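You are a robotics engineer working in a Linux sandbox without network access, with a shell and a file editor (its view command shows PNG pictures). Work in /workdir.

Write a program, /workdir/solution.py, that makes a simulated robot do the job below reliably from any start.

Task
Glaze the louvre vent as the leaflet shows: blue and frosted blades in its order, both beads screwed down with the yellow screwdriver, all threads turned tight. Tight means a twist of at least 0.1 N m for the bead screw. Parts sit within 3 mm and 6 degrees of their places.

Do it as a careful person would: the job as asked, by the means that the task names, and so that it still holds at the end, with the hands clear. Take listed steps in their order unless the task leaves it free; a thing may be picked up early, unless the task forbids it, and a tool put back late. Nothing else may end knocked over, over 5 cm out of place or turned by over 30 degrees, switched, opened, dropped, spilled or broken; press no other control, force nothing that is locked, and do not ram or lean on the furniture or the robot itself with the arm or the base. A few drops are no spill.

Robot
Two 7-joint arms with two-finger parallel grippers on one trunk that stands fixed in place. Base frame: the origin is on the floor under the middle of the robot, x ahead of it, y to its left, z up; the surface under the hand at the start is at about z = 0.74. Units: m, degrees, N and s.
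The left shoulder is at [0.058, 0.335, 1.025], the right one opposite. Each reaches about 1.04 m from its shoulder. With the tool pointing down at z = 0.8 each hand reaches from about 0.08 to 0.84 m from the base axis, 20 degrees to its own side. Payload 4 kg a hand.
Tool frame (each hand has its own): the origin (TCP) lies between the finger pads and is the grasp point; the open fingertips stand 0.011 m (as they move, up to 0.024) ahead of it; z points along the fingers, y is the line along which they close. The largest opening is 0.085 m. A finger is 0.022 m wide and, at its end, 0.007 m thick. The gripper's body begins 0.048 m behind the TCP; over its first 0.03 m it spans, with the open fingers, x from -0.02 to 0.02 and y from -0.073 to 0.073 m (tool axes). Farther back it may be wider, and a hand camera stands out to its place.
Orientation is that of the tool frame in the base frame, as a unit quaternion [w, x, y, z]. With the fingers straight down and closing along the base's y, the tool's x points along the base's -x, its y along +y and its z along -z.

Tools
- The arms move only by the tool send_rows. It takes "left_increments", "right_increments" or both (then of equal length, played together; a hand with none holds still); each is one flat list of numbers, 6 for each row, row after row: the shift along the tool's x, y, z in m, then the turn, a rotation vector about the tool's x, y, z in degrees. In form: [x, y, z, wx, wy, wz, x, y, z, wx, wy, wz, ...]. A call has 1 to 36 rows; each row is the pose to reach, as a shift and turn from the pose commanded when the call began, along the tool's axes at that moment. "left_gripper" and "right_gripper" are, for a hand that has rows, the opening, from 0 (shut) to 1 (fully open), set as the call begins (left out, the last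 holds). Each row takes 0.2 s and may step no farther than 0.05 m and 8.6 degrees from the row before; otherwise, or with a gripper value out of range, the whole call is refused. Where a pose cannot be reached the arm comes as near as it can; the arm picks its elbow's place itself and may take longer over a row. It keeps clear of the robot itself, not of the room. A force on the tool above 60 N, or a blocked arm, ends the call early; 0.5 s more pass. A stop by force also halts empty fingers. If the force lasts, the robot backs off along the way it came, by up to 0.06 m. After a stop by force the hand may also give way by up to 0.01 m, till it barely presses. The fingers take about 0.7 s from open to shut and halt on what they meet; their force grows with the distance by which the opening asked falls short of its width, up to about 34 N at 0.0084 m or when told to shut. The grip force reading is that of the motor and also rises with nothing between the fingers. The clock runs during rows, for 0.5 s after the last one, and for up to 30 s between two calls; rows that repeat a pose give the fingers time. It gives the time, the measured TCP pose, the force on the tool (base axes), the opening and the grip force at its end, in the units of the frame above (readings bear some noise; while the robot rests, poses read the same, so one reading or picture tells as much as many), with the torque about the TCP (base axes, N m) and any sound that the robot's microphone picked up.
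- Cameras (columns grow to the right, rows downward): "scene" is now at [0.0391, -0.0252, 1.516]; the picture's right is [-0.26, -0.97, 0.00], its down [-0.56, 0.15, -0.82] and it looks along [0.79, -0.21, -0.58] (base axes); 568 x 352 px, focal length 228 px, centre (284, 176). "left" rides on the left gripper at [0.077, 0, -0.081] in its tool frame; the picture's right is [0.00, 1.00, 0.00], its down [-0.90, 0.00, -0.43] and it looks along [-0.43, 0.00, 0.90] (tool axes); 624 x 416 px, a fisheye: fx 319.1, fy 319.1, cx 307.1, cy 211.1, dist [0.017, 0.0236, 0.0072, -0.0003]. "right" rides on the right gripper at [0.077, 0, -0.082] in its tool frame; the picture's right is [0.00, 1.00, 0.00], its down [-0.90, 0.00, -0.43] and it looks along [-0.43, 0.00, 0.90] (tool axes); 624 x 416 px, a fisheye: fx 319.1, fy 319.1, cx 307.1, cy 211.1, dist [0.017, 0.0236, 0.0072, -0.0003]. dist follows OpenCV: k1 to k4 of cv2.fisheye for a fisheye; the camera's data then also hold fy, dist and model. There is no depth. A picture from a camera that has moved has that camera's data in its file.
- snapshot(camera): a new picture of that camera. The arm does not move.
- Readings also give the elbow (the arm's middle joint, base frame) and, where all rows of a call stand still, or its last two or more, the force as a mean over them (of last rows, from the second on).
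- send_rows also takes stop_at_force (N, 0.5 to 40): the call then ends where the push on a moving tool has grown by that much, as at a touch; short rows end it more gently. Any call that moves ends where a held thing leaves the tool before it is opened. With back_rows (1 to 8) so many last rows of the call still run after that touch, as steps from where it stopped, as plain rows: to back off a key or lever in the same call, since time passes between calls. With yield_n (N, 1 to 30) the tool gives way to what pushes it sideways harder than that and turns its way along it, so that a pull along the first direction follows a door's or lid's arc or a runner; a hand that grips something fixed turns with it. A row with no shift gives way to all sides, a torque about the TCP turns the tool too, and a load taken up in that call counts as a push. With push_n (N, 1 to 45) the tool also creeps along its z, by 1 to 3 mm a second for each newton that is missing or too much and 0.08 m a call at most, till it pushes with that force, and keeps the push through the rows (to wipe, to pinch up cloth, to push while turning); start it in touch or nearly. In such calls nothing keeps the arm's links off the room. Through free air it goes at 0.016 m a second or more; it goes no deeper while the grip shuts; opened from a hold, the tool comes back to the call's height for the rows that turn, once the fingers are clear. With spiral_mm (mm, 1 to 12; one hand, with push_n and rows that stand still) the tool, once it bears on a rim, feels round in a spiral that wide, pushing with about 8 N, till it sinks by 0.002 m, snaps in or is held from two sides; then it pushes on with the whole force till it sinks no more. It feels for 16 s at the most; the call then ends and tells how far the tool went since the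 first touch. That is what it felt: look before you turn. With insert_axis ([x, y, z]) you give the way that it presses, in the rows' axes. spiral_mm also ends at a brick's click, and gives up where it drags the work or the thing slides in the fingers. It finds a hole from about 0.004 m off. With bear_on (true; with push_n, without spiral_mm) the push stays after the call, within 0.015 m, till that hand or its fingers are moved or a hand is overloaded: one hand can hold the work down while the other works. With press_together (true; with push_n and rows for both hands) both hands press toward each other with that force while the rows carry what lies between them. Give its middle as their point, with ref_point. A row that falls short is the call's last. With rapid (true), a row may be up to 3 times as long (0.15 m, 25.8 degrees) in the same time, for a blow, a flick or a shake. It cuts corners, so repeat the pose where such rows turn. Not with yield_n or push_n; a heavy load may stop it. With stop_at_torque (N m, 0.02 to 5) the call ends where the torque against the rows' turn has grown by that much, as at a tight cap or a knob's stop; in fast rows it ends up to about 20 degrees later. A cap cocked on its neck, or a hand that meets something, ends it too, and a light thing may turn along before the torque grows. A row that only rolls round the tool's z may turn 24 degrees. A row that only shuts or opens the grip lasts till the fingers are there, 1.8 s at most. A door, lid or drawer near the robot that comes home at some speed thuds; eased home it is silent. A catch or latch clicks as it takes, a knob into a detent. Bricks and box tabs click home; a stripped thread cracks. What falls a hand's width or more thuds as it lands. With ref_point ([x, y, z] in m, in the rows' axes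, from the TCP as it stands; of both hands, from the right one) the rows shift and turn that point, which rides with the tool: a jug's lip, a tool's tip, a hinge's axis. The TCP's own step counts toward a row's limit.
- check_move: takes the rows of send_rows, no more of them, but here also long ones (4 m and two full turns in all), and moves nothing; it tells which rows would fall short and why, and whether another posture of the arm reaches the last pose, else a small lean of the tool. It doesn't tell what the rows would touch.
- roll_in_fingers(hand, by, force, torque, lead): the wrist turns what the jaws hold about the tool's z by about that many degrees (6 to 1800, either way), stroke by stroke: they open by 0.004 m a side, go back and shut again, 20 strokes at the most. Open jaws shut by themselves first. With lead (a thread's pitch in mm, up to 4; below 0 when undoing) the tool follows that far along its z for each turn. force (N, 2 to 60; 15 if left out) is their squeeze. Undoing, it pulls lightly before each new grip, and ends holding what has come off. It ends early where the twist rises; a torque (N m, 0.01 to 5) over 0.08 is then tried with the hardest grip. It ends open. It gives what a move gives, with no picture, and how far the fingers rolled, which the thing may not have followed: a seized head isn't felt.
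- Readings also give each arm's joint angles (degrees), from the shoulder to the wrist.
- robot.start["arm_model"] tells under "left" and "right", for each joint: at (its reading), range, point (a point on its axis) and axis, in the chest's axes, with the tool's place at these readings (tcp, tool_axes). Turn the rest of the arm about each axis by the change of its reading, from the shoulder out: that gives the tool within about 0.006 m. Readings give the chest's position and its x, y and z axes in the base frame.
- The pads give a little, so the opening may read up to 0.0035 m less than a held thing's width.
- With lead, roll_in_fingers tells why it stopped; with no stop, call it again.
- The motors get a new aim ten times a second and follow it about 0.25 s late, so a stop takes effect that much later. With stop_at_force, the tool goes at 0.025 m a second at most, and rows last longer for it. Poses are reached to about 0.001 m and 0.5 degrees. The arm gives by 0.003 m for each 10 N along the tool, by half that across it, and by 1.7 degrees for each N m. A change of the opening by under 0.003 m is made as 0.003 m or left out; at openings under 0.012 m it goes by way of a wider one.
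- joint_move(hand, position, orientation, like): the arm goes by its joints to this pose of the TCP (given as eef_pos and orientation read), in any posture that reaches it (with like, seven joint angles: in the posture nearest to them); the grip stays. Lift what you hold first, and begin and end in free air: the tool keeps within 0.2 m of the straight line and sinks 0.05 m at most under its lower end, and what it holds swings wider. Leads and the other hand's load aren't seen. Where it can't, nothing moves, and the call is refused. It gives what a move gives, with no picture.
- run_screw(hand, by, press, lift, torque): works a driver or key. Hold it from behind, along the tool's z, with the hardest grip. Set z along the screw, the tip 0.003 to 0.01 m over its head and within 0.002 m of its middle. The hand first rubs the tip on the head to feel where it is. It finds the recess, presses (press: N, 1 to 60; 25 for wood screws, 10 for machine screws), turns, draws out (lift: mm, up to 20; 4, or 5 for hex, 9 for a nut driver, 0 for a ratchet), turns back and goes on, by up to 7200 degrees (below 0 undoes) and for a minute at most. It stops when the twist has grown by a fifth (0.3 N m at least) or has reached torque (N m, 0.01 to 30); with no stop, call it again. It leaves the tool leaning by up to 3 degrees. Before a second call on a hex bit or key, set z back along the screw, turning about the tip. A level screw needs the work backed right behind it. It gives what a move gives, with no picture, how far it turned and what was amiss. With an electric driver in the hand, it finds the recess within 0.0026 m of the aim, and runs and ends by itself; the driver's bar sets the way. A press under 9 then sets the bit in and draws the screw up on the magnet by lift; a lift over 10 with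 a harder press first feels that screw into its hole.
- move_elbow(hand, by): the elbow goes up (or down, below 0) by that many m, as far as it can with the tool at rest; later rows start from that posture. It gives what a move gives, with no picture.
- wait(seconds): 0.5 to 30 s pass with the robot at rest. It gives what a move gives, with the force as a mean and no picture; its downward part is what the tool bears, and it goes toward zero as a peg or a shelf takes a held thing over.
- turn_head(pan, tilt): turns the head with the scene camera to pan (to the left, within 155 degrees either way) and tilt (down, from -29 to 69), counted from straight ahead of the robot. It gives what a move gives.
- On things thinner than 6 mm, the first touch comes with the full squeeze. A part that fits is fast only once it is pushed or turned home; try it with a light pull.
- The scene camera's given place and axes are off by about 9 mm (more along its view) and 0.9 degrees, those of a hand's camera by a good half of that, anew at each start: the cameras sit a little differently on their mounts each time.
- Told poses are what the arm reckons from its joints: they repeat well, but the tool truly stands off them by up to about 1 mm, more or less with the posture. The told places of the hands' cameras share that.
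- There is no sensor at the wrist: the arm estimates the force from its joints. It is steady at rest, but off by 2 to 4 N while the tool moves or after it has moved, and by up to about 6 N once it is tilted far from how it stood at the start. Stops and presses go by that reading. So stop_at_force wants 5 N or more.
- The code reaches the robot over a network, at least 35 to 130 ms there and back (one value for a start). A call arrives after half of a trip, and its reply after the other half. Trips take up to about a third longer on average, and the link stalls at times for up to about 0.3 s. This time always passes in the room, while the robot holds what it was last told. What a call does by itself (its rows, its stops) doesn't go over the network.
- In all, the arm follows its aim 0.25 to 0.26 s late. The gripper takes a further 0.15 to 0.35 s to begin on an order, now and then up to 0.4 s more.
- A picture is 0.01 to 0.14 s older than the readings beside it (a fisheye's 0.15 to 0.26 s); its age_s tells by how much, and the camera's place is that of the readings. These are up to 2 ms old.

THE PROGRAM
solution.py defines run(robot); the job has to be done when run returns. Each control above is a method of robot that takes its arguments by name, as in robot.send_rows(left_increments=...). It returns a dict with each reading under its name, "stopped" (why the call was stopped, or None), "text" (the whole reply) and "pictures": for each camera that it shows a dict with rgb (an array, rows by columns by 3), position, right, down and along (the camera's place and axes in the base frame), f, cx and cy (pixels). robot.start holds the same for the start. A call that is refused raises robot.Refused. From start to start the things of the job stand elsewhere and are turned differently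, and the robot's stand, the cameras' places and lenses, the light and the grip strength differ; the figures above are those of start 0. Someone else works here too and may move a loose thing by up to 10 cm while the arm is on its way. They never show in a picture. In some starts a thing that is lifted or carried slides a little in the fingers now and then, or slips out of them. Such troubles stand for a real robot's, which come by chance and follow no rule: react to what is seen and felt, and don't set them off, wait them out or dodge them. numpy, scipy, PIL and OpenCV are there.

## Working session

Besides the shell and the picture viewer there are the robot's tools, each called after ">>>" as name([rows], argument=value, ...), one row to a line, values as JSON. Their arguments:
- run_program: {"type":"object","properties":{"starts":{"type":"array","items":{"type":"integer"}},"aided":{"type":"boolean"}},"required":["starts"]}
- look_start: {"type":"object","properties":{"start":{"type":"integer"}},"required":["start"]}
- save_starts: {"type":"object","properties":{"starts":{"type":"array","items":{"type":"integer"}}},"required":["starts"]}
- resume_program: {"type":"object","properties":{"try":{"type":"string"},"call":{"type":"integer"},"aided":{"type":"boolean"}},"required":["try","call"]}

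Start 0 reads:
time: 0.0
left_eef_pos: [0.5009, 0.2097, 1.0336]
left_orientation: [-0.001, 0.001, 1.0, 0.001]
left_contact_force: [0.0, 0.0, 0.0]
left_torque: [0.0, 0.0, 0.0]
left_finger_gap: 0.0853
left_finger_force: 0.1
left_joint angles: [-23.9, 38.7, -73.1, 80.9, 36.8, 86.9, 132.8]
left_elbow: [0.2919, 0.4439, 1.3568]
right_eef_pos: [0.5045, -0.2006, 1.0382]
right_orientation: [0.0, 0.001, 1.0, -0.001]
right_contact_force: [0.0, 0.0, 0.0]
right_torque: [0.0, 0.0, 0.0]
right_finger_gap: 0.0853
right_finger_force: 0.0
right_joint angles: [-18.3, 33.3, -60.5, 79.2, 28.9, 83.8, 138.9]
right_elbow: [0.2721, -0.41, 1.3789]
chest position: [-0.0002, -0.0, 1.0246]
chest axes: [[1.0, -0.0004, 0.0], [0.0004, 1.0, 0.0], [0.0, 0.0, 1.0]]
head pan, tilt: [-14.8, 35.2]
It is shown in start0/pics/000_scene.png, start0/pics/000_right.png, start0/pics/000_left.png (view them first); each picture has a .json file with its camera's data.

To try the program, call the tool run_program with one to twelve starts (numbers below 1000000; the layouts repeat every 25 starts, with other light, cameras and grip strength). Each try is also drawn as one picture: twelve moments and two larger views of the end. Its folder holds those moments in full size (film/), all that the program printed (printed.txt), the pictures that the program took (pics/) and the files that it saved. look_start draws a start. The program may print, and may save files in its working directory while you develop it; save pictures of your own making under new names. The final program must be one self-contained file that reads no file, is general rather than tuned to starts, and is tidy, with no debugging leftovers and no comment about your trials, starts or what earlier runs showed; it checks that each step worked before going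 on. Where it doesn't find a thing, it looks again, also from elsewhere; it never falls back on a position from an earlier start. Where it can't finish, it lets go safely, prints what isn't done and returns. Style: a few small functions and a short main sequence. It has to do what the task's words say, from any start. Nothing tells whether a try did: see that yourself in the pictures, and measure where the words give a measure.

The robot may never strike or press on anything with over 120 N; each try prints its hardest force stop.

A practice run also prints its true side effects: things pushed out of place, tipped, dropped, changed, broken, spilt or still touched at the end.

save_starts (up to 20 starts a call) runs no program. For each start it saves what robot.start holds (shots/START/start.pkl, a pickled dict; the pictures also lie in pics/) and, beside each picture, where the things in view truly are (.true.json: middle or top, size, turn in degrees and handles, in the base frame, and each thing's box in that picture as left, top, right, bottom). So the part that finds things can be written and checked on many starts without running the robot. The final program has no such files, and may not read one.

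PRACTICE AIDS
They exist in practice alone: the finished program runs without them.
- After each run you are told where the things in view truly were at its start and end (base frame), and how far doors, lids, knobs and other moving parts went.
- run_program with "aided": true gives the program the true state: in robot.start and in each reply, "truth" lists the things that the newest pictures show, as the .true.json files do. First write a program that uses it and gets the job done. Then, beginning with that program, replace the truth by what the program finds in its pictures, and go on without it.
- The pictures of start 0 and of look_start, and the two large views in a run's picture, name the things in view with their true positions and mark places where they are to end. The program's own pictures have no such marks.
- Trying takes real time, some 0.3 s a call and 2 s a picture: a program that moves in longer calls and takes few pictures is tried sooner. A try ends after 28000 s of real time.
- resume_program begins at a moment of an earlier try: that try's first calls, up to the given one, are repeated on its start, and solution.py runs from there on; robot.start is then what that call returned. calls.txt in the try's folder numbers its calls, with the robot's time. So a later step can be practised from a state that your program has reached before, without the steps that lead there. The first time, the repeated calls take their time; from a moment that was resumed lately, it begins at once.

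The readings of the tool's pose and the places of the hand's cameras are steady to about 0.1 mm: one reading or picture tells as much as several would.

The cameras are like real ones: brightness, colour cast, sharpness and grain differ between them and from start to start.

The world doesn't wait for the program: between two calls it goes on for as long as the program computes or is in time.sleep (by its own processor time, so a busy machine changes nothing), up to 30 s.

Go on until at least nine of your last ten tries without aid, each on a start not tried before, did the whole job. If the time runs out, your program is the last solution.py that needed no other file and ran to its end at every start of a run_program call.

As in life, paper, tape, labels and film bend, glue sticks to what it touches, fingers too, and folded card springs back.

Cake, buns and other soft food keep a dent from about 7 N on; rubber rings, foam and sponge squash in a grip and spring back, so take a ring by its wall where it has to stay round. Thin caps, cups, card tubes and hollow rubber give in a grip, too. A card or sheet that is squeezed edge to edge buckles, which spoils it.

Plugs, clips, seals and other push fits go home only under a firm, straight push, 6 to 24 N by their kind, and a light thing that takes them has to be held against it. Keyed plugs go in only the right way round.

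```bash
cd /workdir; ls -laR . | head -50; cat start0/pics/*.json; nproc; python3 -c "import cv2, scipy, numpy; print(cv2.__version__, scipy.__version__, numpy.__version__)"
```

```text
.:
total 16
drwxr-xr-x  4 agent agent 4096 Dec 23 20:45 .
drwxr-xr-x 22 root  root  4096 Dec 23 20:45 ..
drwxr-xr-x  2 agent agent 4096 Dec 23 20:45 pics
drwxr-xr-x  3 agent agent 4096 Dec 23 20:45 start0

./pics:
total 8
drwxr-xr-x 2 agent agent 4096 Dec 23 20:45 .
drwxr-xr-x 4 agent agent 4096 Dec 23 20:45 ..

./start0:
total 12
drwxr-xr-x 3 agent agent 4096 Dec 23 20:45 .
drwxr-xr-x 4 agent agent 4096 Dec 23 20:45 ..
drwxr-xr-x 2 agent agent 4096 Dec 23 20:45 pics

./start0/pics:
total 968
drwxr-xr-x 2 agent agent   4096 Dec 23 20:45 .
drwxr-xr-x 3 agent agent   4096 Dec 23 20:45 ..
-rw-r--r-- 1 agent agent    270 Jan  1  1970 000_left.json
-rw-r--r-- 1 agent agent 351127 Jan  1  1970 000_left.png
-rw-r--r-- 1 agent agent    272 Jan  1  1970 000_right.json
-rw-r--r-- 1 agent agent 367363 Jan  1  1970 000_right.png
-rw-r--r-- 1 agent agent    197 Jan  1  1970 000_scene.json
-rw-r--r-- 1 agent agent 245777 Jan  1  1970 000_scene.png
{"position": [0.4243, 0.2098, 1.1148], "right": [0.0008, 1.0, 0.0012], "down": [0.9027, -0.0013, 0.4302], "along": [0.4302, 0.0008, -0.9027], "f": 319.1, "cx": 307.1, "cy": 211.1, "fy": 319.1, "dist": [0.017, 0.0236, 0.0072, -0.0003], "model": "fisheye", "age_s": 0.156}{"position": [0.4276, -0.1999, 1.1204], "right": [0.0004, 1.0, -0.0022], "down": [0.9018, 0.0007, 0.4321], "along": [0.4321, -0.0021, -0.9018], "f": 319.1, "cx": 307.1, "cy": 211.1, "fy": 319.1, "dist": [0.017, 0.0236, 0.0072, -0.0003], "model": "fisheye", "age_s": 0.221}{"position": [0.0391, -0.0252, 1.516], "right": [-0.2561, -0.9666, 0.0], "down": [-0.5571, 0.1476, -0.8172], "along": [0.79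, -0.2093, -0.5763], "f": 228.1, "cx": 284.0, "cy": 176.0, "age_s": 0.039}2
4.12.0 1.16.1 2.3.5
```

View /workdir/start0/pics/000_scene.png

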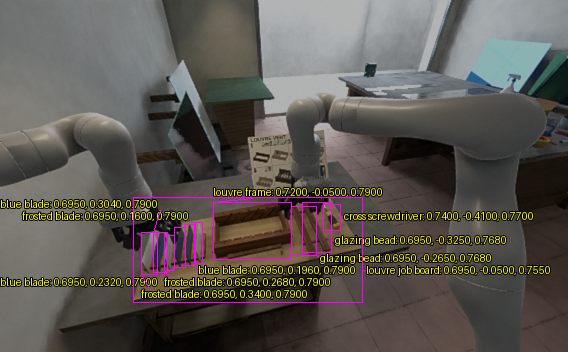

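View /workdir/start0/pics/000_right.png

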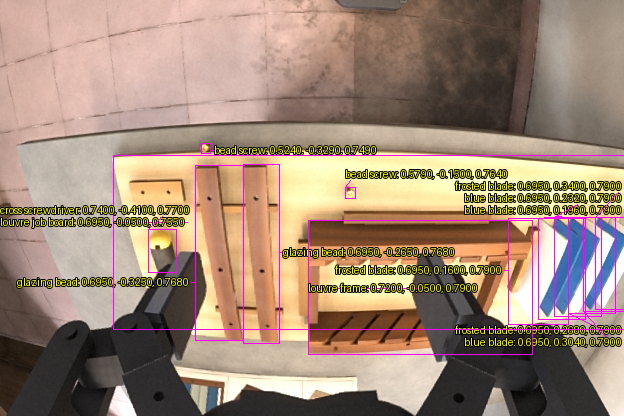

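View /workdir/start0/pics/000_left.png

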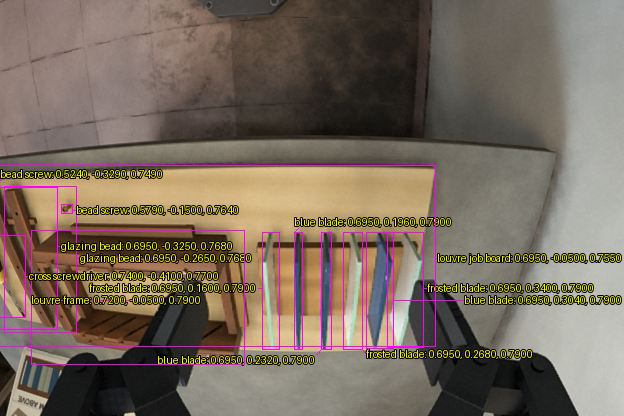

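>>> save_starts(starts=[0,1,2,3,4,5,6,7,8,9,10,11,12,13,14,15,16,17,18,19])

```text
shots/0: start.pkl, pics/000_scene.true.json, pics/000_right.true.json, pics/000_left.true.json
shots/1: start.pkl, pics/000_scene.true.json, pics/000_right.true.json, pics/000_left.true.json
shots/2: start.pkl, pics/000_scene.true.json, pics/000_right.true.json, pics/000_left.true.json
shots/3: start.pkl, pics/000_scene.true.json, pics/000_right.true.json, pics/000_left.true.json
shots/4: start.pkl, pics/000_scene.true.json, pics/000_right.true.json, pics/000_left.true.json
shots/5: start.pkl, pics/000_scene.true.json, pics/000_right.true.json, pics/000_left.true.json
shots/6: start.pkl, pics/000_scene.true.json, pics/000_right.true.json, pics/000_left.true.json
shots/7: start.pkl, pics/000_scene.true.json, pics/000_right.true.json, pics/000_left.true.json
shots/8: start.pkl, pics/000_scene.true.json, pics/000_right.true.json, pics/000_left.true.json
shots/9: start.pkl, pics/000_scene.true.json, pics/000_right.true.json, pics/000_left.true.json
shots/10: start.pkl, pics/000_scene.true.json, pics/000_right.true.json, pics/000_left.true.json
shots/11: start.pkl, pics/000_scene.true.json, pics/000_right.true.json, pics/000_left.true.json
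shots/12: start.pkl, pics/000_scene.true.json, pics/000_right.true.json, pics/000_left.true.json
shots/13: start.pkl, pics/000_scene.true.json, pics/000_right.true.json, pics/000_left.true.json
shots/14: start.pkl, pics/000_scene.true.json, pics/000_right.true.json, pics/000_left.true.json
shots/15: start.pkl, pics/000_scene.true.json, pics/000_right.true.json, pics/000_left.true.json
shots/16: start.pkl, pics/000_scene.true.json, pics/000_right.true.json, pics/000_left.true.json
shots/17: start.pkl, pics/000_scene.true.json, pics/000_right.true.json, pics/000_left.true.json
shots/18: start.pkl, pics/000_scene.true.json, pics/000_right.true.json, pics/000_left.true.json
shots/19: start.pkl, pics/000_scene.true.json, pics/000_right.true.json, pics/000_left.true.json
```

>>> look_start(start=1)

```text
time: 0.0
left_eef_pos: [0.5018, 0.3758, 1.0704]
left_orientation: [0.001, 0.001, 1.0, 0.0]
left_contact_force: [0.0, 0.0, 0.0]
left_torque: [0.0, 0.0, 0.0]
left_finger_gap: 0.0853
left_finger_force: 0.2
left_joint angles: [33.8, 25.9, 63.3, 81.3, -23.1, 86.6, -151.5]
left_elbow: [0.222, 0.232, 1.4009]
right_eef_pos: [0.5198, -0.1593, 1.0395]
right_orientation: [0.0, 0.001, 1.0, 0.002]
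right_contact_force: [0.0, 0.0, 0.0]
right_torque: [0.0, 0.0, 0.0]
right_finger_gap: 0.0853
right_finger_force: 0.1
right_joint angles: [-2.9, 30.7, -40.2, 73.7, 19.2, 82.2, 144.2]
right_elbow: [0.2702, -0.3479, 1.3892]
chest position: [-0.0, -0.0002, 1.0247]
chest axes: [[1.0, -0.0004, 0.0], [0.0004, 1.0, 0.0], [0.0, 0.0, 1.0]]
head pan, tilt: [7.2, 49.2]
pictures: runs/002_start1/pics/000_scene.png, runs/002_start1/pics/000_right.png, runs/002_start1/pics/000_left.png
```

```bash
cd /workdir; ls shots/0/pics; cat shots/0/pics/000_right.true.json; echo; cat shots/0/pics/000_scene.true.json; python3 -c "
import pickle
d=pickle.load(open('shots/0/start.pkl','rb'))
for k,v in d.items():
    if k!='pictures': print(k,v)
print({k:{a:(b if a!='rgb' else b.shape) for a,b in v.items()} for k,v in d['pictures'].items()})
"
```

```text
000_left.json
000_left.png
000_left.true.json
000_right.json
000_right.png
000_right.true.json
000_scene.json
000_scene.png
000_scene.true.json
{"time_s": 0.0, "things": [{"name": "blue blade", "centre": [0.695, 0.196, 0.79], "size": [0.005, 0.15, 0.07], "yaw": -90.0, "tilt": 0, "foot_top_z": [0.755, 0.825], "box": [538, 218, 585, 319]}, {"name": "frosted blade", "centre": [0.695, 0.16, 0.79], "size": [0.005, 0.15, 0.07], "yaw": -90.0, "tilt": 0, "foot_top_z": [0.755, 0.825], "box": [508, 218, 568, 324]}, {"name": "frosted blade", "centre": [0.695, 0.268, 0.79], "size": [0.005, 0.15, 0.07], "yaw": -90.0, "tilt": 0, "foot_top_z": [0.755, 0.825], "box": [568, 217, 615, 313]}, {"name": "blue blade", "centre": [0.695, 0.232, 0.79], "size": [0.005, 0.15, 0.07], "yaw": -90.0, "tilt": 0, "foot_top_z": [0.755, 0.825], "box": [554, 217, 601, 316]}, {"name": "frosted blade", "centre": [0.695, 0.34, 0.79], "size": [0.005, 0.15, 0.07], "yaw": -90.0, "tilt":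 0, "foot_top_z": [0.755, 0.825], "box": [595, 217, 641, 309]}, {"name": "blue blade", "centre": [0.695, 0.304, 0.79], "size": [0.005, 0.15, 0.07], "yaw": -90.0, "tilt": 0, "foot_top_z": [0.755, 0.825], "box": [583, 217, 628, 311]}, {"name": "glazing bead", "centre": [0.695, -0.265, 0.768], "size": [0.3, 0.028, 0.01], "yaw": 0.0, "tilt": 0, "foot_top_z": [0.763, 0.773], "box": [243, 164, 279, 343]}, {"name": "glazing bead", "centre": [0.695, -0.325, 0.768], "size": [0.3, 0.028, 0.01], "yaw": 0.0, "tilt": 0, "foot_top_z": [0.763, 0.773], "box": [195, 165, 243, 340]}, {"name": "bead screw", "centre": [0.579, -0.15, 0.764], "size": [0.011, 0.011, 0.018], "yaw": -162.0, "tilt": 0, "foot_top_z": [0.755, 0.773], "box": [345, 187, 355, 198]}, {"name": "bead screw", "centre": [0.524, -0.329, 0.749], "size": [0.011, 0.011, 0.018], "yaw": -6.0, "tilt": 0, "foot_top_z": [0.74, 0.758], "box": [201, 143, 210, 153]}, {"name": "louvre frame", "centre": [0.72, -0.05, 0.79], "size": [0.3, 0.192, 0.071], "yaw": -90.0, "tilt": 0, "foot_top_z": [0.755, 0.826], "box": [308, 220, 532, 354]}, {"name": "louvre job board", "centre": [0.695, -0.05, 0.755], "size": [0.84, 0.33, 0.031], "yaw": -90.0, "tilt": 0, "foot_top_z": [0.74, 0.771], "box": [113, 155, 636, 329]}, {"name": "cross screwdriver", "centre": [0.74, -0.41, 0.77], "size": [0.204, 0.034, 0.031], "yaw": 0.0, "tilt": 0, "foot_top_z": [0.755, 0.786], "handles": [[0.683, -0.41, 0.77]], "box": [148, 229, 176, 272]}]}
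{"time_s": 0.0, "things": [{"name": "blue blade", "centre": [0.695, 0.196, 0.79], "size": [0.005, 0.15, 0.07], "yaw": -90.0, "tilt": 0, "foot_top_z": [0.755, 0.825], "box": [185, 224, 194, 265]}, {"name": "frosted blade", "centre": [0.695, 0.16, 0.79], "size": [0.005, 0.15, 0.07], "yaw": -90.0, "tilt": 0, "foot_top_z": [0.755, 0.825], "box": [195, 222, 202, 263]}, {"name": "frosted blade", "centre": [0.695, 0.268, 0.79], "size": [0.005, 0.15, 0.07], "yaw": -90.0, "tilt": 0, "foot_top_z": [0.755, 0.825], "box": [164, 235, 174, 270]}, {"name": "blue blade", "centre": [0.695, 0.232, 0.79], "size": [0.005, 0.15, 0.07], "yaw": -90.0, "tilt": 0, "foot_top_z": [0.755, 0.825], "box": [174, 227, 185, 267]}, {"name": "frosted blade", "centre": [0.695, 0.34, 0.79], "size": [0.005, 0.15, 0.07], "yaw": -90.0, "tilt": 0, "foot_top_z": [0.755, 0.825], "box": [141, 232, 157, 274]}, {"name": "blue blade", "centre": [0.695, 0.304, 0.79], "size": [0.005, 0.15, 0.07], "yaw": -90.0, "tilt": 0, "foot_top_z": [0.755, 0.825], "box": [153, 232, 167, 272]}, {"name": "glazing bead", "centre": [0.695, -0.265, 0.768], "size": [0.3, 0.028, 0.01], "yaw": 0.0, "tilt": 0, "foot_top_z": [0.763, 0.773], "box": [291, 206, 316, 255]}, {"name": "glazing bead", "centre": [0.695, -0.325, 0.768], "size": [0.3, 0.028, 0.01], "yaw": 0.0, "tilt": 0, "foot_top_z": [0.763, 0.773], "box": [302, 202, 331, 252]}, {"name": "bead screw", "centre": [0.579, -0.15, 0.764], "size": [0.011, 0.011, 0.018], "yaw": -162.0, "tilt": 0, "foot_top_z": [0.755, 0.773]}, {"name": "bead screw", "centre": [0.524, -0.329, 0.749], "size": [0.011, 0.011, 0.018], "yaw": -6.0, "tilt": 0, "foot_top_z": [0.74, 0.758]}, {"name": "louvre frame", "centre": [0.72, -0.05, 0.79], "size": [0.3, 0.192, 0.071], "yaw": -90.0, "tilt": 0, "foot_top_z": [0.755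, 0.826], "box": [213, 202, 291, 259]}, {"name": "louvre job board", "centre": [0.695, -0.05, 0.755], "size": [0.84, 0.33, 0.031], "yaw": -90.0, "tilt": 0, "foot_top_z": [0.74, 0.771], "box": [133, 197, 362, 302]}, {"name": "cross screwdriver", "centre": [0.74, -0.41, 0.77], "size": [0.204, 0.034, 0.031], "yaw": 0.0, "tilt": 0, "foot_top_z": [0.755, 0.786], "handles": [[0.683, -0.41, 0.77]], "box": [323, 204, 340, 230]}]}stopped None
text time: 0.0
left_eef_pos: [0.5009, 0.2097, 1.0336]
left_orientation: [-0.001, 0.001, 1.0, 0.001]
left_contact_force: [0.0, 0.0, 0.0]
left_torque: [0.0, 0.0, 0.0]
left_finger_gap: 0.0853
left_finger_force: 0.1
left_joint angles: [-23.9, 38.7, -73.1, 80.9, 36.8, 86.9, 132.8]
left_elbow: [0.2919, 0.4439, 1.3568]
right_eef_pos: [0.5045, -0.2006, 1.0382]
right_orientation: [0.0, 0.001, 1.0, -0.001]
right_contact_force: [0.0, 0.0, 0.0]
right_torque: [0.0, 0.0, 0.0]
right_finger_gap: 0.0853
right_finger_force: 0.0
right_joint angles: [-18.3, 33.3, -60.5, 79.2, 28.9, 83.8, 138.9]
right_elbow: [0.2721, -0.41, 1.3789]
chest position: [-0.0002, -0.0, 1.0246]
chest axes: [[1.0, -0.0004, 0.0], [0.0004, 1.0, 0.0], [0.0, 0.0, 1.0]]
head pan, tilt: [-14.8, 35.2]
time 0.0
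left_eef_pos [0.5009, 0.2097, 1.0336]
left_orientation [-0.001, 0.001, 1.0, 0.001]
left_contact_force [0.0, 0.0, 0.0]
left_torque [0.0, 0.0, 0.0]
left_finger_gap 0.0853
left_finger_force 0.1
left_joint angles [-23.9, 38.7, -73.1, 80.9, 36.8, 86.9, 132.8]
left_elbow [0.2919, 0.4439, 1.3568]
right_eef_pos [0.5045, -0.2006, 1.0382]
right_orientation [0.0, 0.001, 1.0, -0.001]
right_contact_force [0.0, 0.0, 0.0]
right_torque [0.0, 0.0, 0.0]
right_finger_gap 0.0853
right_finger_force 0.0
right_joint angles [-18.3, 33.3, -60.5, 79.2, 28.9, 83.8, 138.9]
right_elbow [0.2721, -0.41, 1.3789]
chest position [-0.0002, -0.0, 1.0246]
chest axes [[1.0, -0.0004, 0.0], [0.0004, 1.0, 0.0], [0.0, 0.0, 1.0]]
head pan, tilt [-14.8, 35.2]
arm_model {'left': {'at': [-23.93, 38.7, -73.15, 80.92, 36.8, 86.89, 132.82], 'range': [[-175.0, 175.0], [-126.0, 126.0], [-175.0, 175.0], [2.0, 145.0], [-175.0, 175.0], [-117.0, 117.0], [-175.0, 175.0]], 'point': [[0.06, 0.33, -0.1284], [0.0578, 0.3349, 0.0], [0.1755, 0.3941, 0.1642], [0.2921, 0.4439, 0.3322], [0.4298, 0.2874, 0.3243], [0.5014, 0.2096, 0.3184], [0.5011, 0.2097, 0.151]], 'axis': [[0.0, 0.0, -1.0], [-0.4057, 0.914, 0.0], [0.5715, 0.2537, 0.7804], [0.5651, 0.568, -0.5984], [0.6778, -0.7332, -0.0559], [0.7343, 0.6788, -0.0005], [-0.0015, 0.0009, -1.0]], 'slides': [False, False, False, False, False, False, False], 'tcp': [0.5008, 0.2098, 0.0089], 'tool_axes': [[-1.0, 0.0011, 0.0015], [0.0011, 1.0, 0.0009], [-0.0015, 0.0009, -1.0]]}, 'right': {'at': [-18.32, 33.34, -60.48, 79.23, 28.87, 83.76, 138.93], 'range': [[-175.0, 175.0], [-126.0, 126.0], [-175.0, 175.0], [2.0, 145.0], [-175.0, 175.0], [-117.0, 117.0], [-175.0, 175.0]], 'point': [[0.06, -0.33, -0.1284], [0.0583, -0.3351, 0.0], [0.1661, -0.3775, 0.1757], [0.2725, -0.4094, 0.3545], [0.4254, -0.269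, 0.3347], [0.5047, -0.1998, 0.323], [0.5046, -0.2001, 0.1556]], 'axis': [[0.0, 0.0, 1.0], [0.3143, 0.9493, 0.0], [-0.5218, 0.1728, -0.8354], [-0.5352, 0.6962, 0.4783], [-0.7501, -0.6522, 0.11], [-0.6563, 0.7545, -0.0018], [-0.0002, 0.0022, 1.0]], 'slides': [False, False, False, False, False, False, False], 'tcp': [0.5047, -0.2004, 0.0135], 'tool_axes': [[-1.0, 0.0008, -0.0002], [0.0008, 1.0, -0.0022], [0.0002, -0.0022, -1.0]]}}
{'scene': {'position': array([ 0.0391, -0.0252,  1.516 ]), 'right': array([-0.2561, -0.9666,  0.    ]), 'down': array([-0.5571,  0.1476, -0.8172]), 'along': array([ 0.79  , -0.2093, -0.5763]), 'f': 228.1, 'cx': 284.0, 'cy': 176.0, 'age_s': 0.039, 'rgb': (352, 568, 3)}, 'right': {'position': array([ 0.4276, -0.1999,  1.1204]), 'right': array([ 4.0e-04,  1.0e+00, -2.2e-03]), 'down': array([9.018e-01, 7.000e-04, 4.321e-01]), 'along': array([ 0.4321, -0.0021, -0.9018]), 'f': 319.1, 'cx': 307.1, 'cy': 211.1, 'fy': 319.1, 'dist': array([ 0.017 ,  0.0236,  0.0072, -0.0003]), 'model': 'fisheye', 'age_s': 0.221, 'rgb': (416, 624, 3)}, 'left': {'position': array([0.4243, 0.2098, 1.1148]), 'right': array([8.0e-04, 1.0e+00, 1.2e-03]), 'down': array([ 0.9027, -0.0013,  0.4302]), 'along': array([ 4.302e-01,  8.000e-04, -9.027e-01]), 'f': 319.1, 'cx': 307.1, 'cy': 211.1, 'fy': 319.1, 'dist': array([ 0.017 ,  0.0236,  0.0072, -0.0003]), 'model': 'fisheye', 'age_s': 0.156, 'rgb': (416, 624, 3)}}
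```

View /workdir/runs/002_start1/pics/000_scene.png

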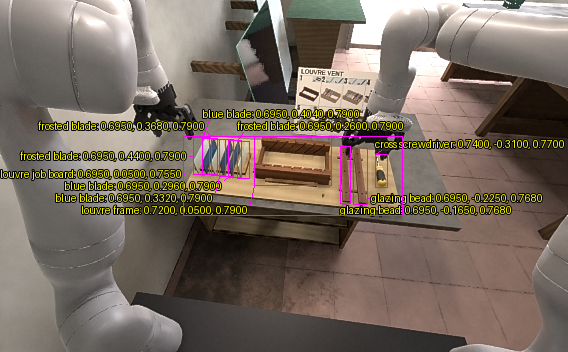

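```bash
cd /workdir; cat > tab.py <<'E'
import json,sys,pickle,glob
for s in range(25):
    T={}
    try:
        d=pickle.load(open(f'shots/{s}/start.pkl','rb'))
    except: continue
    for c in ['scene','left','right']:
        for t in json.load(open(f'shots/{s}/pics/000_{c}.true.json'))['things']:
            T[(t['name'],tuple(t['centre']))]=t
    print('---',s,d['left_eef_pos'],d['right_eef_pos'],d['head pan, tilt'],d['chest position'])
    bl=sorted([(t['centre'][1],t['name'][0],t['centre'][0],t['yaw']) for t in T.values() if 'blade' in t['name']])
    print('  blades',''.join(b[1] for b in bl),bl[0],bl[-1])
    for k,t in sorted(T.items()):
        if 'blade' not in t['name']: print('  ',t['name'],t['centre'],t['size'],t['yaw'],t['tilt'],t.get('handles',''))
E
python3 tab.py
```

```text
--- 0 [0.5009, 0.2097, 1.0336] [0.5045, -0.2006, 1.0382] [-14.8, 35.2] [-0.0002, -0.0, 1.0246]
  blades fbbfbf (0.16, 'f', 0.695, -90.0) (0.34, 'f', 0.695, -90.0)
   bead screw [0.524, -0.329, 0.749] [0.011, 0.011, 0.018] -6.0 0 
   bead screw [0.579, -0.15, 0.764] [0.011, 0.011, 0.018] -162.0 0 
   cross screwdriver [0.74, -0.41, 0.77] [0.204, 0.034, 0.031] 0.0 0 [[0.683, -0.41, 0.77]]
   glazing bead [0.695, -0.325, 0.768] [0.3, 0.028, 0.01] 0.0 0 
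   glazing bead [0.695, -0.265, 0.768] [0.3, 0.028, 0.01] 0.0 0 
   louvre frame [0.72, -0.05, 0.79] [0.3, 0.192, 0.071] -90.0 0 
   louvre job board [0.695, -0.05, 0.755] [0.84, 0.33, 0.031] -90.0 0 
--- 1 [0.5018, 0.3758, 1.0704] [0.5198, -0.1593, 1.0395] [7.2, 49.2] [-0.0, -0.0002, 1.0247]
  blades fbbfbf (0.26, 'f', 0.695, -90.0) (0.44, 'f', 0.695, -90.0)
   bead screw [0.517, -0.292, 0.744] [0.011, 0.011, 0.018] -54.0 78 
   bead screw [0.564, -0.078, 0.764] [0.011, 0.011, 0.018] 138.0 0 
   cross screwdriver [0.74, -0.31, 0.77] [0.204, 0.034, 0.031] 0.0 0 [[0.683, -0.31, 0.77]]
   glazing bead [0.695, -0.225, 0.768] [0.3, 0.028, 0.01] 0.0 0 
   glazing bead [0.695, -0.165, 0.768] [0.3, 0.028, 0.01] 0.0 0 
   louvre frame [0.72, 0.05, 0.79] [0.3, 0.192, 0.071] -90.0 0 
   louvre job board [0.695, 0.05, 0.755] [0.84, 0.33, 0.031] -90.0 0 
--- 2 [0.4222, 0.1834, 1.1141] [0.4408, -0.1311, 1.0953] [1.8, 48.5] [0.0002, -0.0002, 1.0248]
  blades fbbfbf (0.21, 'f', 0.695, -90.0) (0.39, 'f', 0.695, -90.0)
   bead screw [0.612, -0.398, 0.764] [0.011, 0.011, 0.018] -1.0 0 
   bead screw [0.682, -0.417, 0.764] [0.011, 0.011, 0.018] -44.0 0 
   glazing bead [0.695, -0.275, 0.768] [0.3, 0.028, 0.01] 0.0 0 
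   glazing bead [0.695, -0.215, 0.768] [0.3, 0.028, 0.01] 0.0 0 
   louvre frame [0.72, 0.0, 0.79] [0.3, 0.192, 0.071] -90.0 0 
--- 3 [0.5036, 0.2033, 1.0415] [0.5188, -0.1619, 1.0246] [-8.5, 46.8] [-0.0001, 0.0, 1.025]
  blades fbbfbf (0.11, 'f', 0.745, -90.0) (0.29, 'f', 0.745, -90.0)
   bead screw [0.609, -0.245, 0.764] [0.011, 0.011, 0.018] 4.0 0 
   bead screw [0.662, -0.484, 0.764] [0.011, 0.011, 0.018] 60.0 0 
   glazing bead [0.745, -0.375, 0.768] [0.3, 0.028, 0.01] 0.0 0 
   glazing bead [0.745, -0.315, 0.768] [0.3, 0.028, 0.01] 0.0 0 
   louvre frame [0.77, -0.1, 0.79] [0.3, 0.192, 0.071] -90.0 0 
   louvre job board [0.745, -0.1, 0.755] [0.84, 0.33, 0.031] -90.0 0 
--- 4 [0.4386, 0.1371, 1.0923] [0.4801, -0.2549, 1.0497] [-9.9, 47.1] [-0.0, -0.0, 1.0248]
  blades fbbfbf (0.06, 'f', 0.695, -90.0) (0.24, 'f', 0.695, -90.0)
   bead screw [0.61, -0.508, 0.764] [0.011, 0.011, 0.018] 106.0 0 
   bead screw [0.66, -0.549, 0.764] [0.011, 0.011, 0.018] 44.0 0 
   glazing bead [0.695, -0.425, 0.768] [0.3, 0.028, 0.01] 0.0 0 
   glazing bead [0.695, -0.365, 0.768] [0.3, 0.028, 0.01] 0.0 0 
   louvre frame [0.72, -0.15, 0.79] [0.3, 0.192, 0.071] -90.0 0 
   louvre job board [0.695, -0.15, 0.755] [0.84, 0.33, 0.031] -90.0 0 
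--- 5 [0.4292, 0.1648, 1.069] [0.4273, -0.1701, 1.0662] [-7.2, 48.3] [-0.0002, 0.0001, 1.0247]
  blades fbbfbf (0.16, 'f', 0.695, -90.0) (0.34, 'f', 0.695, -90.0)
   bead screw [0.618, -0.395, 0.764] [0.011, 0.011, 0.018] -30.0 0 
   bead screw [0.668, -0.479, 0.749] [0.011, 0.011, 0.018] 22.0 0 
   glazing bead [0.695, -0.325, 0.768] [0.3, 0.028, 0.01] 0.0 0 
   glazing bead [0.695, -0.265, 0.768] [0.3, 0.028, 0.01] 0.0 0 
   louvre frame [0.72, -0.05, 0.79] [0.3, 0.192, 0.071] -90.0 0 
   louvre job board [0.695, -0.05, 0.755] [0.84, 0.33, 0.031] -90.0 0 
--- 6 [0.4373, 0.1422, 1.0982] [0.5166, -0.1687, 1.0164] [-7.9, 46.3] [-0.0001, -0.0, 1.0248]
  blades fbbfbf (0.11, 'f', 0.745, -90.0) (0.29, 'f', 0.745, -90.0)
   bead screw [0.571, -0.279, 0.744] [0.011, 0.011, 0.018] 62.0 77 
   bead screw [0.573, -0.21, 0.749] [0.011, 0.011, 0.018] 75.0 0 
   glazing bead [0.745, -0.375, 0.768] [0.3, 0.028, 0.01] 0.0 0 
   glazing bead [0.745, -0.315, 0.768] [0.3, 0.028, 0.01] 0.0 0 
   louvre frame [0.77, -0.1, 0.79] [0.3, 0.192, 0.071] -90.0 0 
   louvre job board [0.745, -0.1, 0.755] [0.84, 0.33, 0.031] -90.0 0 
--- 7 [0.422, 0.183, 1.1222] [0.4315, -0.1567, 1.1132] [-1.0, 49.5] [-0.0001, 0.0, 1.0248]
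  blades fbbfbf (0.16, 'f', 0.695, -90.0) (0.34, 'f', 0.695, -90.0)
   bead screw [0.641, -0.368, 0.764] [0.011, 0.011, 0.018] 161.0 0 
   glazing bead [0.695, -0.325, 0.768] [0.3, 0.028, 0.01] 0.0 0 
   glazing bead [0.695, -0.265, 0.768] [0.3, 0.028, 0.01] 0.0 0 
   louvre frame [0.72, -0.05, 0.79] [0.3, 0.192, 0.071] -90.0 0 
--- 8 [0.4577, 0.2933, 1.0561] [0.4434, -0.1225, 1.0667] [13.2, 49.9] [-0.0, 0.0, 1.0249]
  blades fbbfbf (0.26, 'f', 0.695, -90.0) (0.44, 'f', 0.695, -90.0)
   bead screw [0.56, -0.074, 0.764] [0.011, 0.011, 0.018] -157.0 0 
   bead screw [0.584, -0.113, 0.764] [0.011, 0.011, 0.018] 121.0 0 
   glazing bead [0.695, -0.225, 0.768] [0.3, 0.028, 0.01] 0.0 0 
   glazing bead [0.695, -0.165, 0.768] [0.3, 0.028, 0.01] 0.0 0 
   louvre frame [0.72, 0.05, 0.79] [0.3, 0.192, 0.071] -90.0 0 
   louvre job board [0.695, 0.05, 0.755] [0.84, 0.33, 0.031] -90.0 0 
--- 9 [0.4747, 0.2655, 1.0664] [0.438, -0.1419, 1.0912] [-6.7, 45.5] [-0.0002, 0.0001, 1.0249]
  blades fbbfbf (0.16, 'f', 0.745, -90.0) (0.34, 'f', 0.745, -90.0)
   bead screw [0.57, -0.235, 0.749] [0.011, 0.011, 0.018] -28.0 0 
   bead screw [0.599, -0.407, 0.764] [0.011, 0.011, 0.018] -178.0 0 
   glazing bead [0.745, -0.325, 0.768] [0.3, 0.028, 0.01] 0.0 0 
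   glazing bead [0.745, -0.265, 0.768] [0.3, 0.028, 0.01] 0.0 0 
--- 10 [0.3893, 0.2434, 1.1074] [0.4242, -0.1778, 1.1137] [4.3, 45.4] [0.0, 0.0, 1.0249]
  blades fbbfbf (0.16, 'f', 0.745, -90.0) (0.34, 'f', 0.745, -90.0)
   bead screw [0.605, -0.225, 0.764] [0.011, 0.011, 0.018] 67.0 0 
   bead screw [0.689, -0.373, 0.764] [0.011, 0.011, 0.018] -116.0 0 
   glazing bead [0.745, -0.325, 0.768] [0.3, 0.028, 0.01] 0.0 0 
   glazing bead [0.745, -0.265, 0.768] [0.3, 0.028, 0.01] 0.0 0 
--- 11 [0.4537, 0.2982, 1.0744] [0.375, -0.0316, 1.0198] [8.0, 46.4] [-0.0002, -0.0, 1.0246]
  blades fbbfbf (0.26, 'f', 0.745, -90.0) (0.44, 'f', 0.745, -90.0)
   bead screw [0.589, -0.259, 0.764] [0.011, 0.011, 0.018] -14.0 0 
   bead screw [0.634, -0.016, 0.764] [0.011, 0.011, 0.018] 79.0 0 
   glazing bead [0.745, -0.225, 0.768] [0.3, 0.028, 0.01] 0.0 0 
   glazing bead [0.745, -0.165, 0.768] [0.3, 0.028, 0.01] 0.0 0 
--- 12 [0.4954, 0.2246, 1.0499] [0.51, -0.1872, 1.0338] [-10.9, 35.8] [-0.0001, -0.0, 1.0247]
  blades fbbfbf (0.11, 'f', 0.695, -90.0) (0.29, 'f', 0.695, -90.0)
   bead screw [0.556, -0.26, 0.764] [0.011, 0.011, 0.018] -118.0 0 
   bead screw [0.62, -0.414, 0.764] [0.011, 0.011, 0.018] 138.0 0 
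   cross screwdriver [0.74, -0.46, 0.77] [0.204, 0.034, 0.031] 0.0 0 [[0.683, -0.46, 0.77]]
   glazing bead [0.695, -0.375, 0.768] [0.3, 0.028, 0.01] 0.0 0 
   glazing bead [0.695, -0.315, 0.768] [0.3, 0.028, 0.01] 0.0 0 
   louvre frame [0.72, -0.1, 0.79] [0.3, 0.192, 0.071] -90.0 0 
   louvre job board [0.695, -0.1, 0.755] [0.84, 0.33, 0.031] -90.0 0 
--- 13 [0.3916, 0.2393, 1.1184] [0.4463, -0.1101, 1.092] [4.1, 49.0] [0.0, -0.0001, 1.0249]
  blades fbbfbf (0.21, 'f', 0.695, -90.0) (0.39, 'f', 0.695, -90.0)
   bead screw [0.519, -0.387, 0.744] [0.011, 0.011, 0.018] 127.0 78 
   bead screw [0.679, -0.41, 0.764] [0.011, 0.011, 0.018] 162.0 0 
   glazing bead [0.695, -0.275, 0.768] [0.3, 0.028, 0.01] 0.0 0 
   glazing bead [0.695, -0.215, 0.768] [0.3, 0.028, 0.01] 0.0 0 
   louvre frame [0.72, 0.0, 0.79] [0.3, 0.192, 0.071] -90.0 0 
   louvre job board [0.695, 0.0, 0.755] [0.84, 0.33, 0.031] -90.0 0 
--- 14 [0.4735, 0.2663, 1.0202] [0.5017, -0.2084, 1.0554] [4.8, 43.2] [0.0, -0.0, 1.0246]
  blades fbbfbf (0.16, 'f', 0.745, -90.0) (0.34, 'f', 0.745, -90.0)
   bead screw [0.608, -0.162, 0.764] [0.011, 0.011, 0.018] 134.0 0 
   bead screw [0.698, -0.365, 0.764] [0.011, 0.011, 0.018] -7.0 0 
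   cross screwdriver [0.79, -0.41, 0.77] [0.204, 0.034, 0.031] 0.0 0 [[0.733, -0.41, 0.77]]
   glazing bead [0.745, -0.325, 0.768] [0.3, 0.028, 0.01] 0.0 0 
   glazing bead [0.745, -0.265, 0.768] [0.3, 0.028, 0.01] 0.0 0 
   louvre frame [0.77, -0.05, 0.79] [0.3, 0.192, 0.071] -90.0 0 
   louvre job board [0.745, -0.05, 0.755] [0.84, 0.33, 0.031] -90.0 0 
--- 15 [0.4261, 0.1738, 1.1045] [0.4306, -0.1603, 1.0689] [-6.0, 46.2] [-0.0002, -0.0001, 1.0248]
  blades fbbfbf (0.11, 'f', 0.745, -90.0) (0.29, 'f', 0.745, -90.0)
   bead screw [0.571, -0.299, 0.749] [0.011, 0.011, 0.018] 63.0 0 
   bead screw [0.662, -0.455, 0.764] [0.011, 0.011, 0.018] 140.0 0 
   glazing bead [0.745, -0.375, 0.768] [0.3, 0.028, 0.01] 0.0 0 
   glazing bead [0.745, -0.315, 0.768] [0.3, 0.028, 0.01] 0.0 0 
   louvre frame [0.77, -0.1, 0.79] [0.3, 0.192, 0.071] -90.0 0 
--- 16 [0.4687, 0.275, 1.0262] [0.5063, -0.1981, 1.0319] [-5.9, 46.7] [-0.0, 0.0, 1.025]
  blades fbbfbf (0.21, 'f', 0.695, -90.0) (0.39, 'f', 0.695, -90.0)
   bead screw [0.521, -0.394, 0.749] [0.011, 0.011, 0.018] -79.0 0 
   bead screw [0.553, -0.428, 0.749] [0.011, 0.011, 0.018] 127.0 0 
   cross screwdriver [0.74, -0.36, 0.77] [0.204, 0.034, 0.031] 0.0 0 [[0.683, -0.36, 0.77]]
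   glazing bead [0.695, -0.275, 0.768] [0.3, 0.028, 0.01] 0.0 0 
   glazing bead [0.695, -0.215, 0.768] [0.3, 0.028, 0.01] 0.0 0 
   louvre frame [0.72, 0.0, 0.79] [0.3, 0.192, 0.071] -90.0 0 
   louvre job board [0.695, 0.0, 0.755] [0.84, 0.33, 0.031] -90.0 0 
--- 17 [0.4388, 0.3221, 1.1104] [0.4523, -0.0811, 1.1108] [8.3, 49.1] [0.0001, 0.0001, 1.0249]
  blades fbbfbf (0.26, 'f', 0.695, -90.0) (0.44, 'f', 0.695, -90.0)
   bead screw [0.539, -0.291, 0.764] [0.011, 0.011, 0.018] -176.0 0 
   bead screw [0.551, -0.05, 0.764] [0.011, 0.011, 0.018] 61.0 0 
   glazing bead [0.695, -0.225, 0.768] [0.3, 0.028, 0.01] 0.0 0 
   glazing bead [0.695, -0.165, 0.768] [0.3, 0.028, 0.01] 0.0 0 
   louvre frame [0.72, 0.05, 0.79] [0.3, 0.192, 0.071] -90.0 0 
--- 18 [0.4655, 0.2818, 1.0484] [0.4285, -0.1659, 1.1048] [-4.2, 46.8] [0.0, 0.0001, 1.0249]
  blades fbbfbf (0.21, 'f', 0.745, -90.0) (0.39, 'f', 0.745, -90.0)
   bead screw [0.585, -0.38, 0.764] [0.011, 0.011, 0.018] 52.0 0 
   bead screw [0.668, -0.413, 0.764] [0.011, 0.011, 0.018] -101.0 0 
   glazing bead [0.745, -0.275, 0.768] [0.3, 0.028, 0.01] 0.0 0 
   glazing bead [0.745, -0.215, 0.768] [0.3, 0.028, 0.01] 0.0 0 
--- 19 [0.4754, 0.2636, 1.0964] [0.4441, -0.1178, 1.0649] [4.7, 51.0] [-0.0001, 0.0001, 1.025]
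  blades fbbfbf (0.16, 'f', 0.695, -90.0) (0.34, 'f', 0.695, -90.0)
   bead screw [0.52, -0.282, 0.749] [0.011, 0.011, 0.018] -155.0 0 
   bead screw [0.584, -0.222, 0.764] [0.011, 0.011, 0.018] 11.0 0 
   glazing bead [0.695, -0.325, 0.768] [0.3, 0.028, 0.01] 0.0 0 
   glazing bead [0.695, -0.265, 0.768] [0.3, 0.028, 0.01] 0.0 0 
   louvre frame [0.72, -0.05, 0.79] [0.3, 0.192, 0.071] -90.0 0 
   louvre job board [0.695, -0.05, 0.755] [0.84, 0.33, 0.031] -90.0 0 
```

>>> save_starts(starts=[20,21,22,23,24])

```text
shots/20: start.pkl, pics/000_scene.true.json, pics/000_right.true.json, pics/000_left.true.json
shots/21: start.pkl, pics/000_scene.true.json, pics/000_right.true.json, pics/000_left.true.json
shots/22: start.pkl, pics/000_scene.true.json, pics/000_right.true.json, pics/000_left.true.json
shots/23: start.pkl, pics/000_scene.true.json, pics/000_right.true.json, pics/000_left.true.json
shots/24: start.pkl, pics/000_scene.true.json, pics/000_right.true.json, pics/000_left.true.json
```

```bash
cd /workdir; python3 tab.py | sed -n '/--- 20/,$p'; python3 - <<'E'
import pickle,cv2,numpy as np
for s in [0,1,2,3]:
    d=pickle.load(open(f'shots/{s}/start.pkl','rb'))
    ims=[]
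    for c in ['scene','left','right']:
        im=d['pictures'][c]['rgb'][:,:,::-1]
        cv2.imwrite(f'/tmp/s{s}_{c}.png',cv2.resize(im,None,fx=2.4,fy=2.4,interpolation=cv2.INTER_CUBIC))
E
```

```text
--- 20 [0.4317, 0.1597, 1.1019] [0.4367, -0.143, 1.1015] [1.0, 48.7] [-0.0001, -0.0, 1.0248]
  blades fbbfbf (0.11, 'f', 0.695, -90.0) (0.29, 'f', 0.695, -90.0)
   bead screw [0.545, -0.195, 0.764] [0.011, 0.011, 0.018] -60.0 0 
   bead screw [0.577, -0.21, 0.764] [0.011, 0.011, 0.018] 109.0 0 
   glazing bead [0.695, -0.375, 0.768] [0.3, 0.028, 0.01] 0.0 0 
   glazing bead [0.695, -0.315, 0.768] [0.3, 0.028, 0.01] 0.0 0 
   louvre frame [0.72, -0.1, 0.79] [0.3, 0.192, 0.071] -90.0 0 
   louvre job board [0.695, -0.1, 0.755] [0.84, 0.33, 0.031] -90.0 0 
--- 21 [0.4284, 0.1676, 1.0922] [0.4404, -0.131, 1.0504] [1.9, 47.4] [0.0002, 0.0, 1.0249]
  blades fbbfbf (0.16, 'f', 0.745, -90.0) (0.34, 'f', 0.745, -90.0)
   bead screw [0.567, -0.301, 0.744] [0.011, 0.011, 0.018] -91.0 77 
   bead screw [0.601, -0.193, 0.764] [0.011, 0.011, 0.018] -82.0 0 
   glazing bead [0.745, -0.325, 0.768] [0.3, 0.028, 0.01] 0.0 0 
   glazing bead [0.745, -0.265, 0.768] [0.3, 0.028, 0.01] 0.0 0 
   louvre frame [0.77, -0.05, 0.79] [0.3, 0.192, 0.071] -90.0 0 
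   louvre job board [0.745, -0.05, 0.755] [0.84, 0.33, 0.031] -90.0 0 
--- 22 [0.4603, 0.2894, 1.0534] [0.4535, -0.0738, 1.0388] [-3.4, 48.6] [-0.0001, 0.0002, 1.0248]
  blades fbbfbf (0.26, 'f', 0.695, -90.0) (0.44, 'f', 0.695, -90.0)
   bead screw [0.529, -0.382, 0.744] [0.011, 0.011, 0.018] 168.0 78 
   bead screw [0.534, 0.019, 0.764] [0.011, 0.011, 0.018] -156.0 0 
   glazing bead [0.695, -0.225, 0.768] [0.3, 0.028, 0.01] 0.0 0 
   glazing bead [0.695, -0.165, 0.768] [0.3, 0.028, 0.01] 0.0 0 
   louvre frame [0.72, 0.05, 0.79] [0.3, 0.192, 0.071] -90.0 0 
   louvre job board [0.695, 0.05, 0.755] [0.84, 0.33, 0.031] -90.0 0 
--- 23 [0.3961, 0.2336, 1.1137] [0.4521, -0.0825, 1.0764] [0.3, 48.5] [0.0, -0.0, 1.0249]
  blades fbbfbf (0.21, 'f', 0.695, -90.0) (0.39, 'f', 0.695, -90.0)
   bead screw [0.546, -0.348, 0.764] [0.011, 0.011, 0.018] -12.0 0 
   bead screw [0.562, -0.08, 0.764] [0.011, 0.011, 0.018] -112.0 0 
   glazing bead [0.695, -0.275, 0.768] [0.3, 0.028, 0.01] 0.0 0 
   glazing bead [0.695, -0.215, 0.768] [0.3, 0.028, 0.01] 0.0 0 
   louvre frame [0.72, 0.0, 0.79] [0.3, 0.192, 0.071] -90.0 0 
   louvre job board [0.695, 0.0, 0.755] [0.84, 0.33, 0.031] -90.0 0 
--- 24 [0.4984, 0.2164, 1.0495] [0.4215, -0.1838, 1.1035] [-3.5, 45.7] [-0.0001, 0.0001, 1.0249]
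  blades fbbfbf (0.16, 'f', 0.745, -90.0) (0.34, 'f', 0.745, -90.0)
   bead screw [0.689, -0.448, 0.764] [0.011, 0.011, 0.018] -176.0 0 
   glazing bead [0.745, -0.325, 0.768] [0.3, 0.028, 0.01] 0.0 0 
   glazing bead [0.745, -0.265, 0.768] [0.3, 0.028, 0.01] 0.0 0 
```

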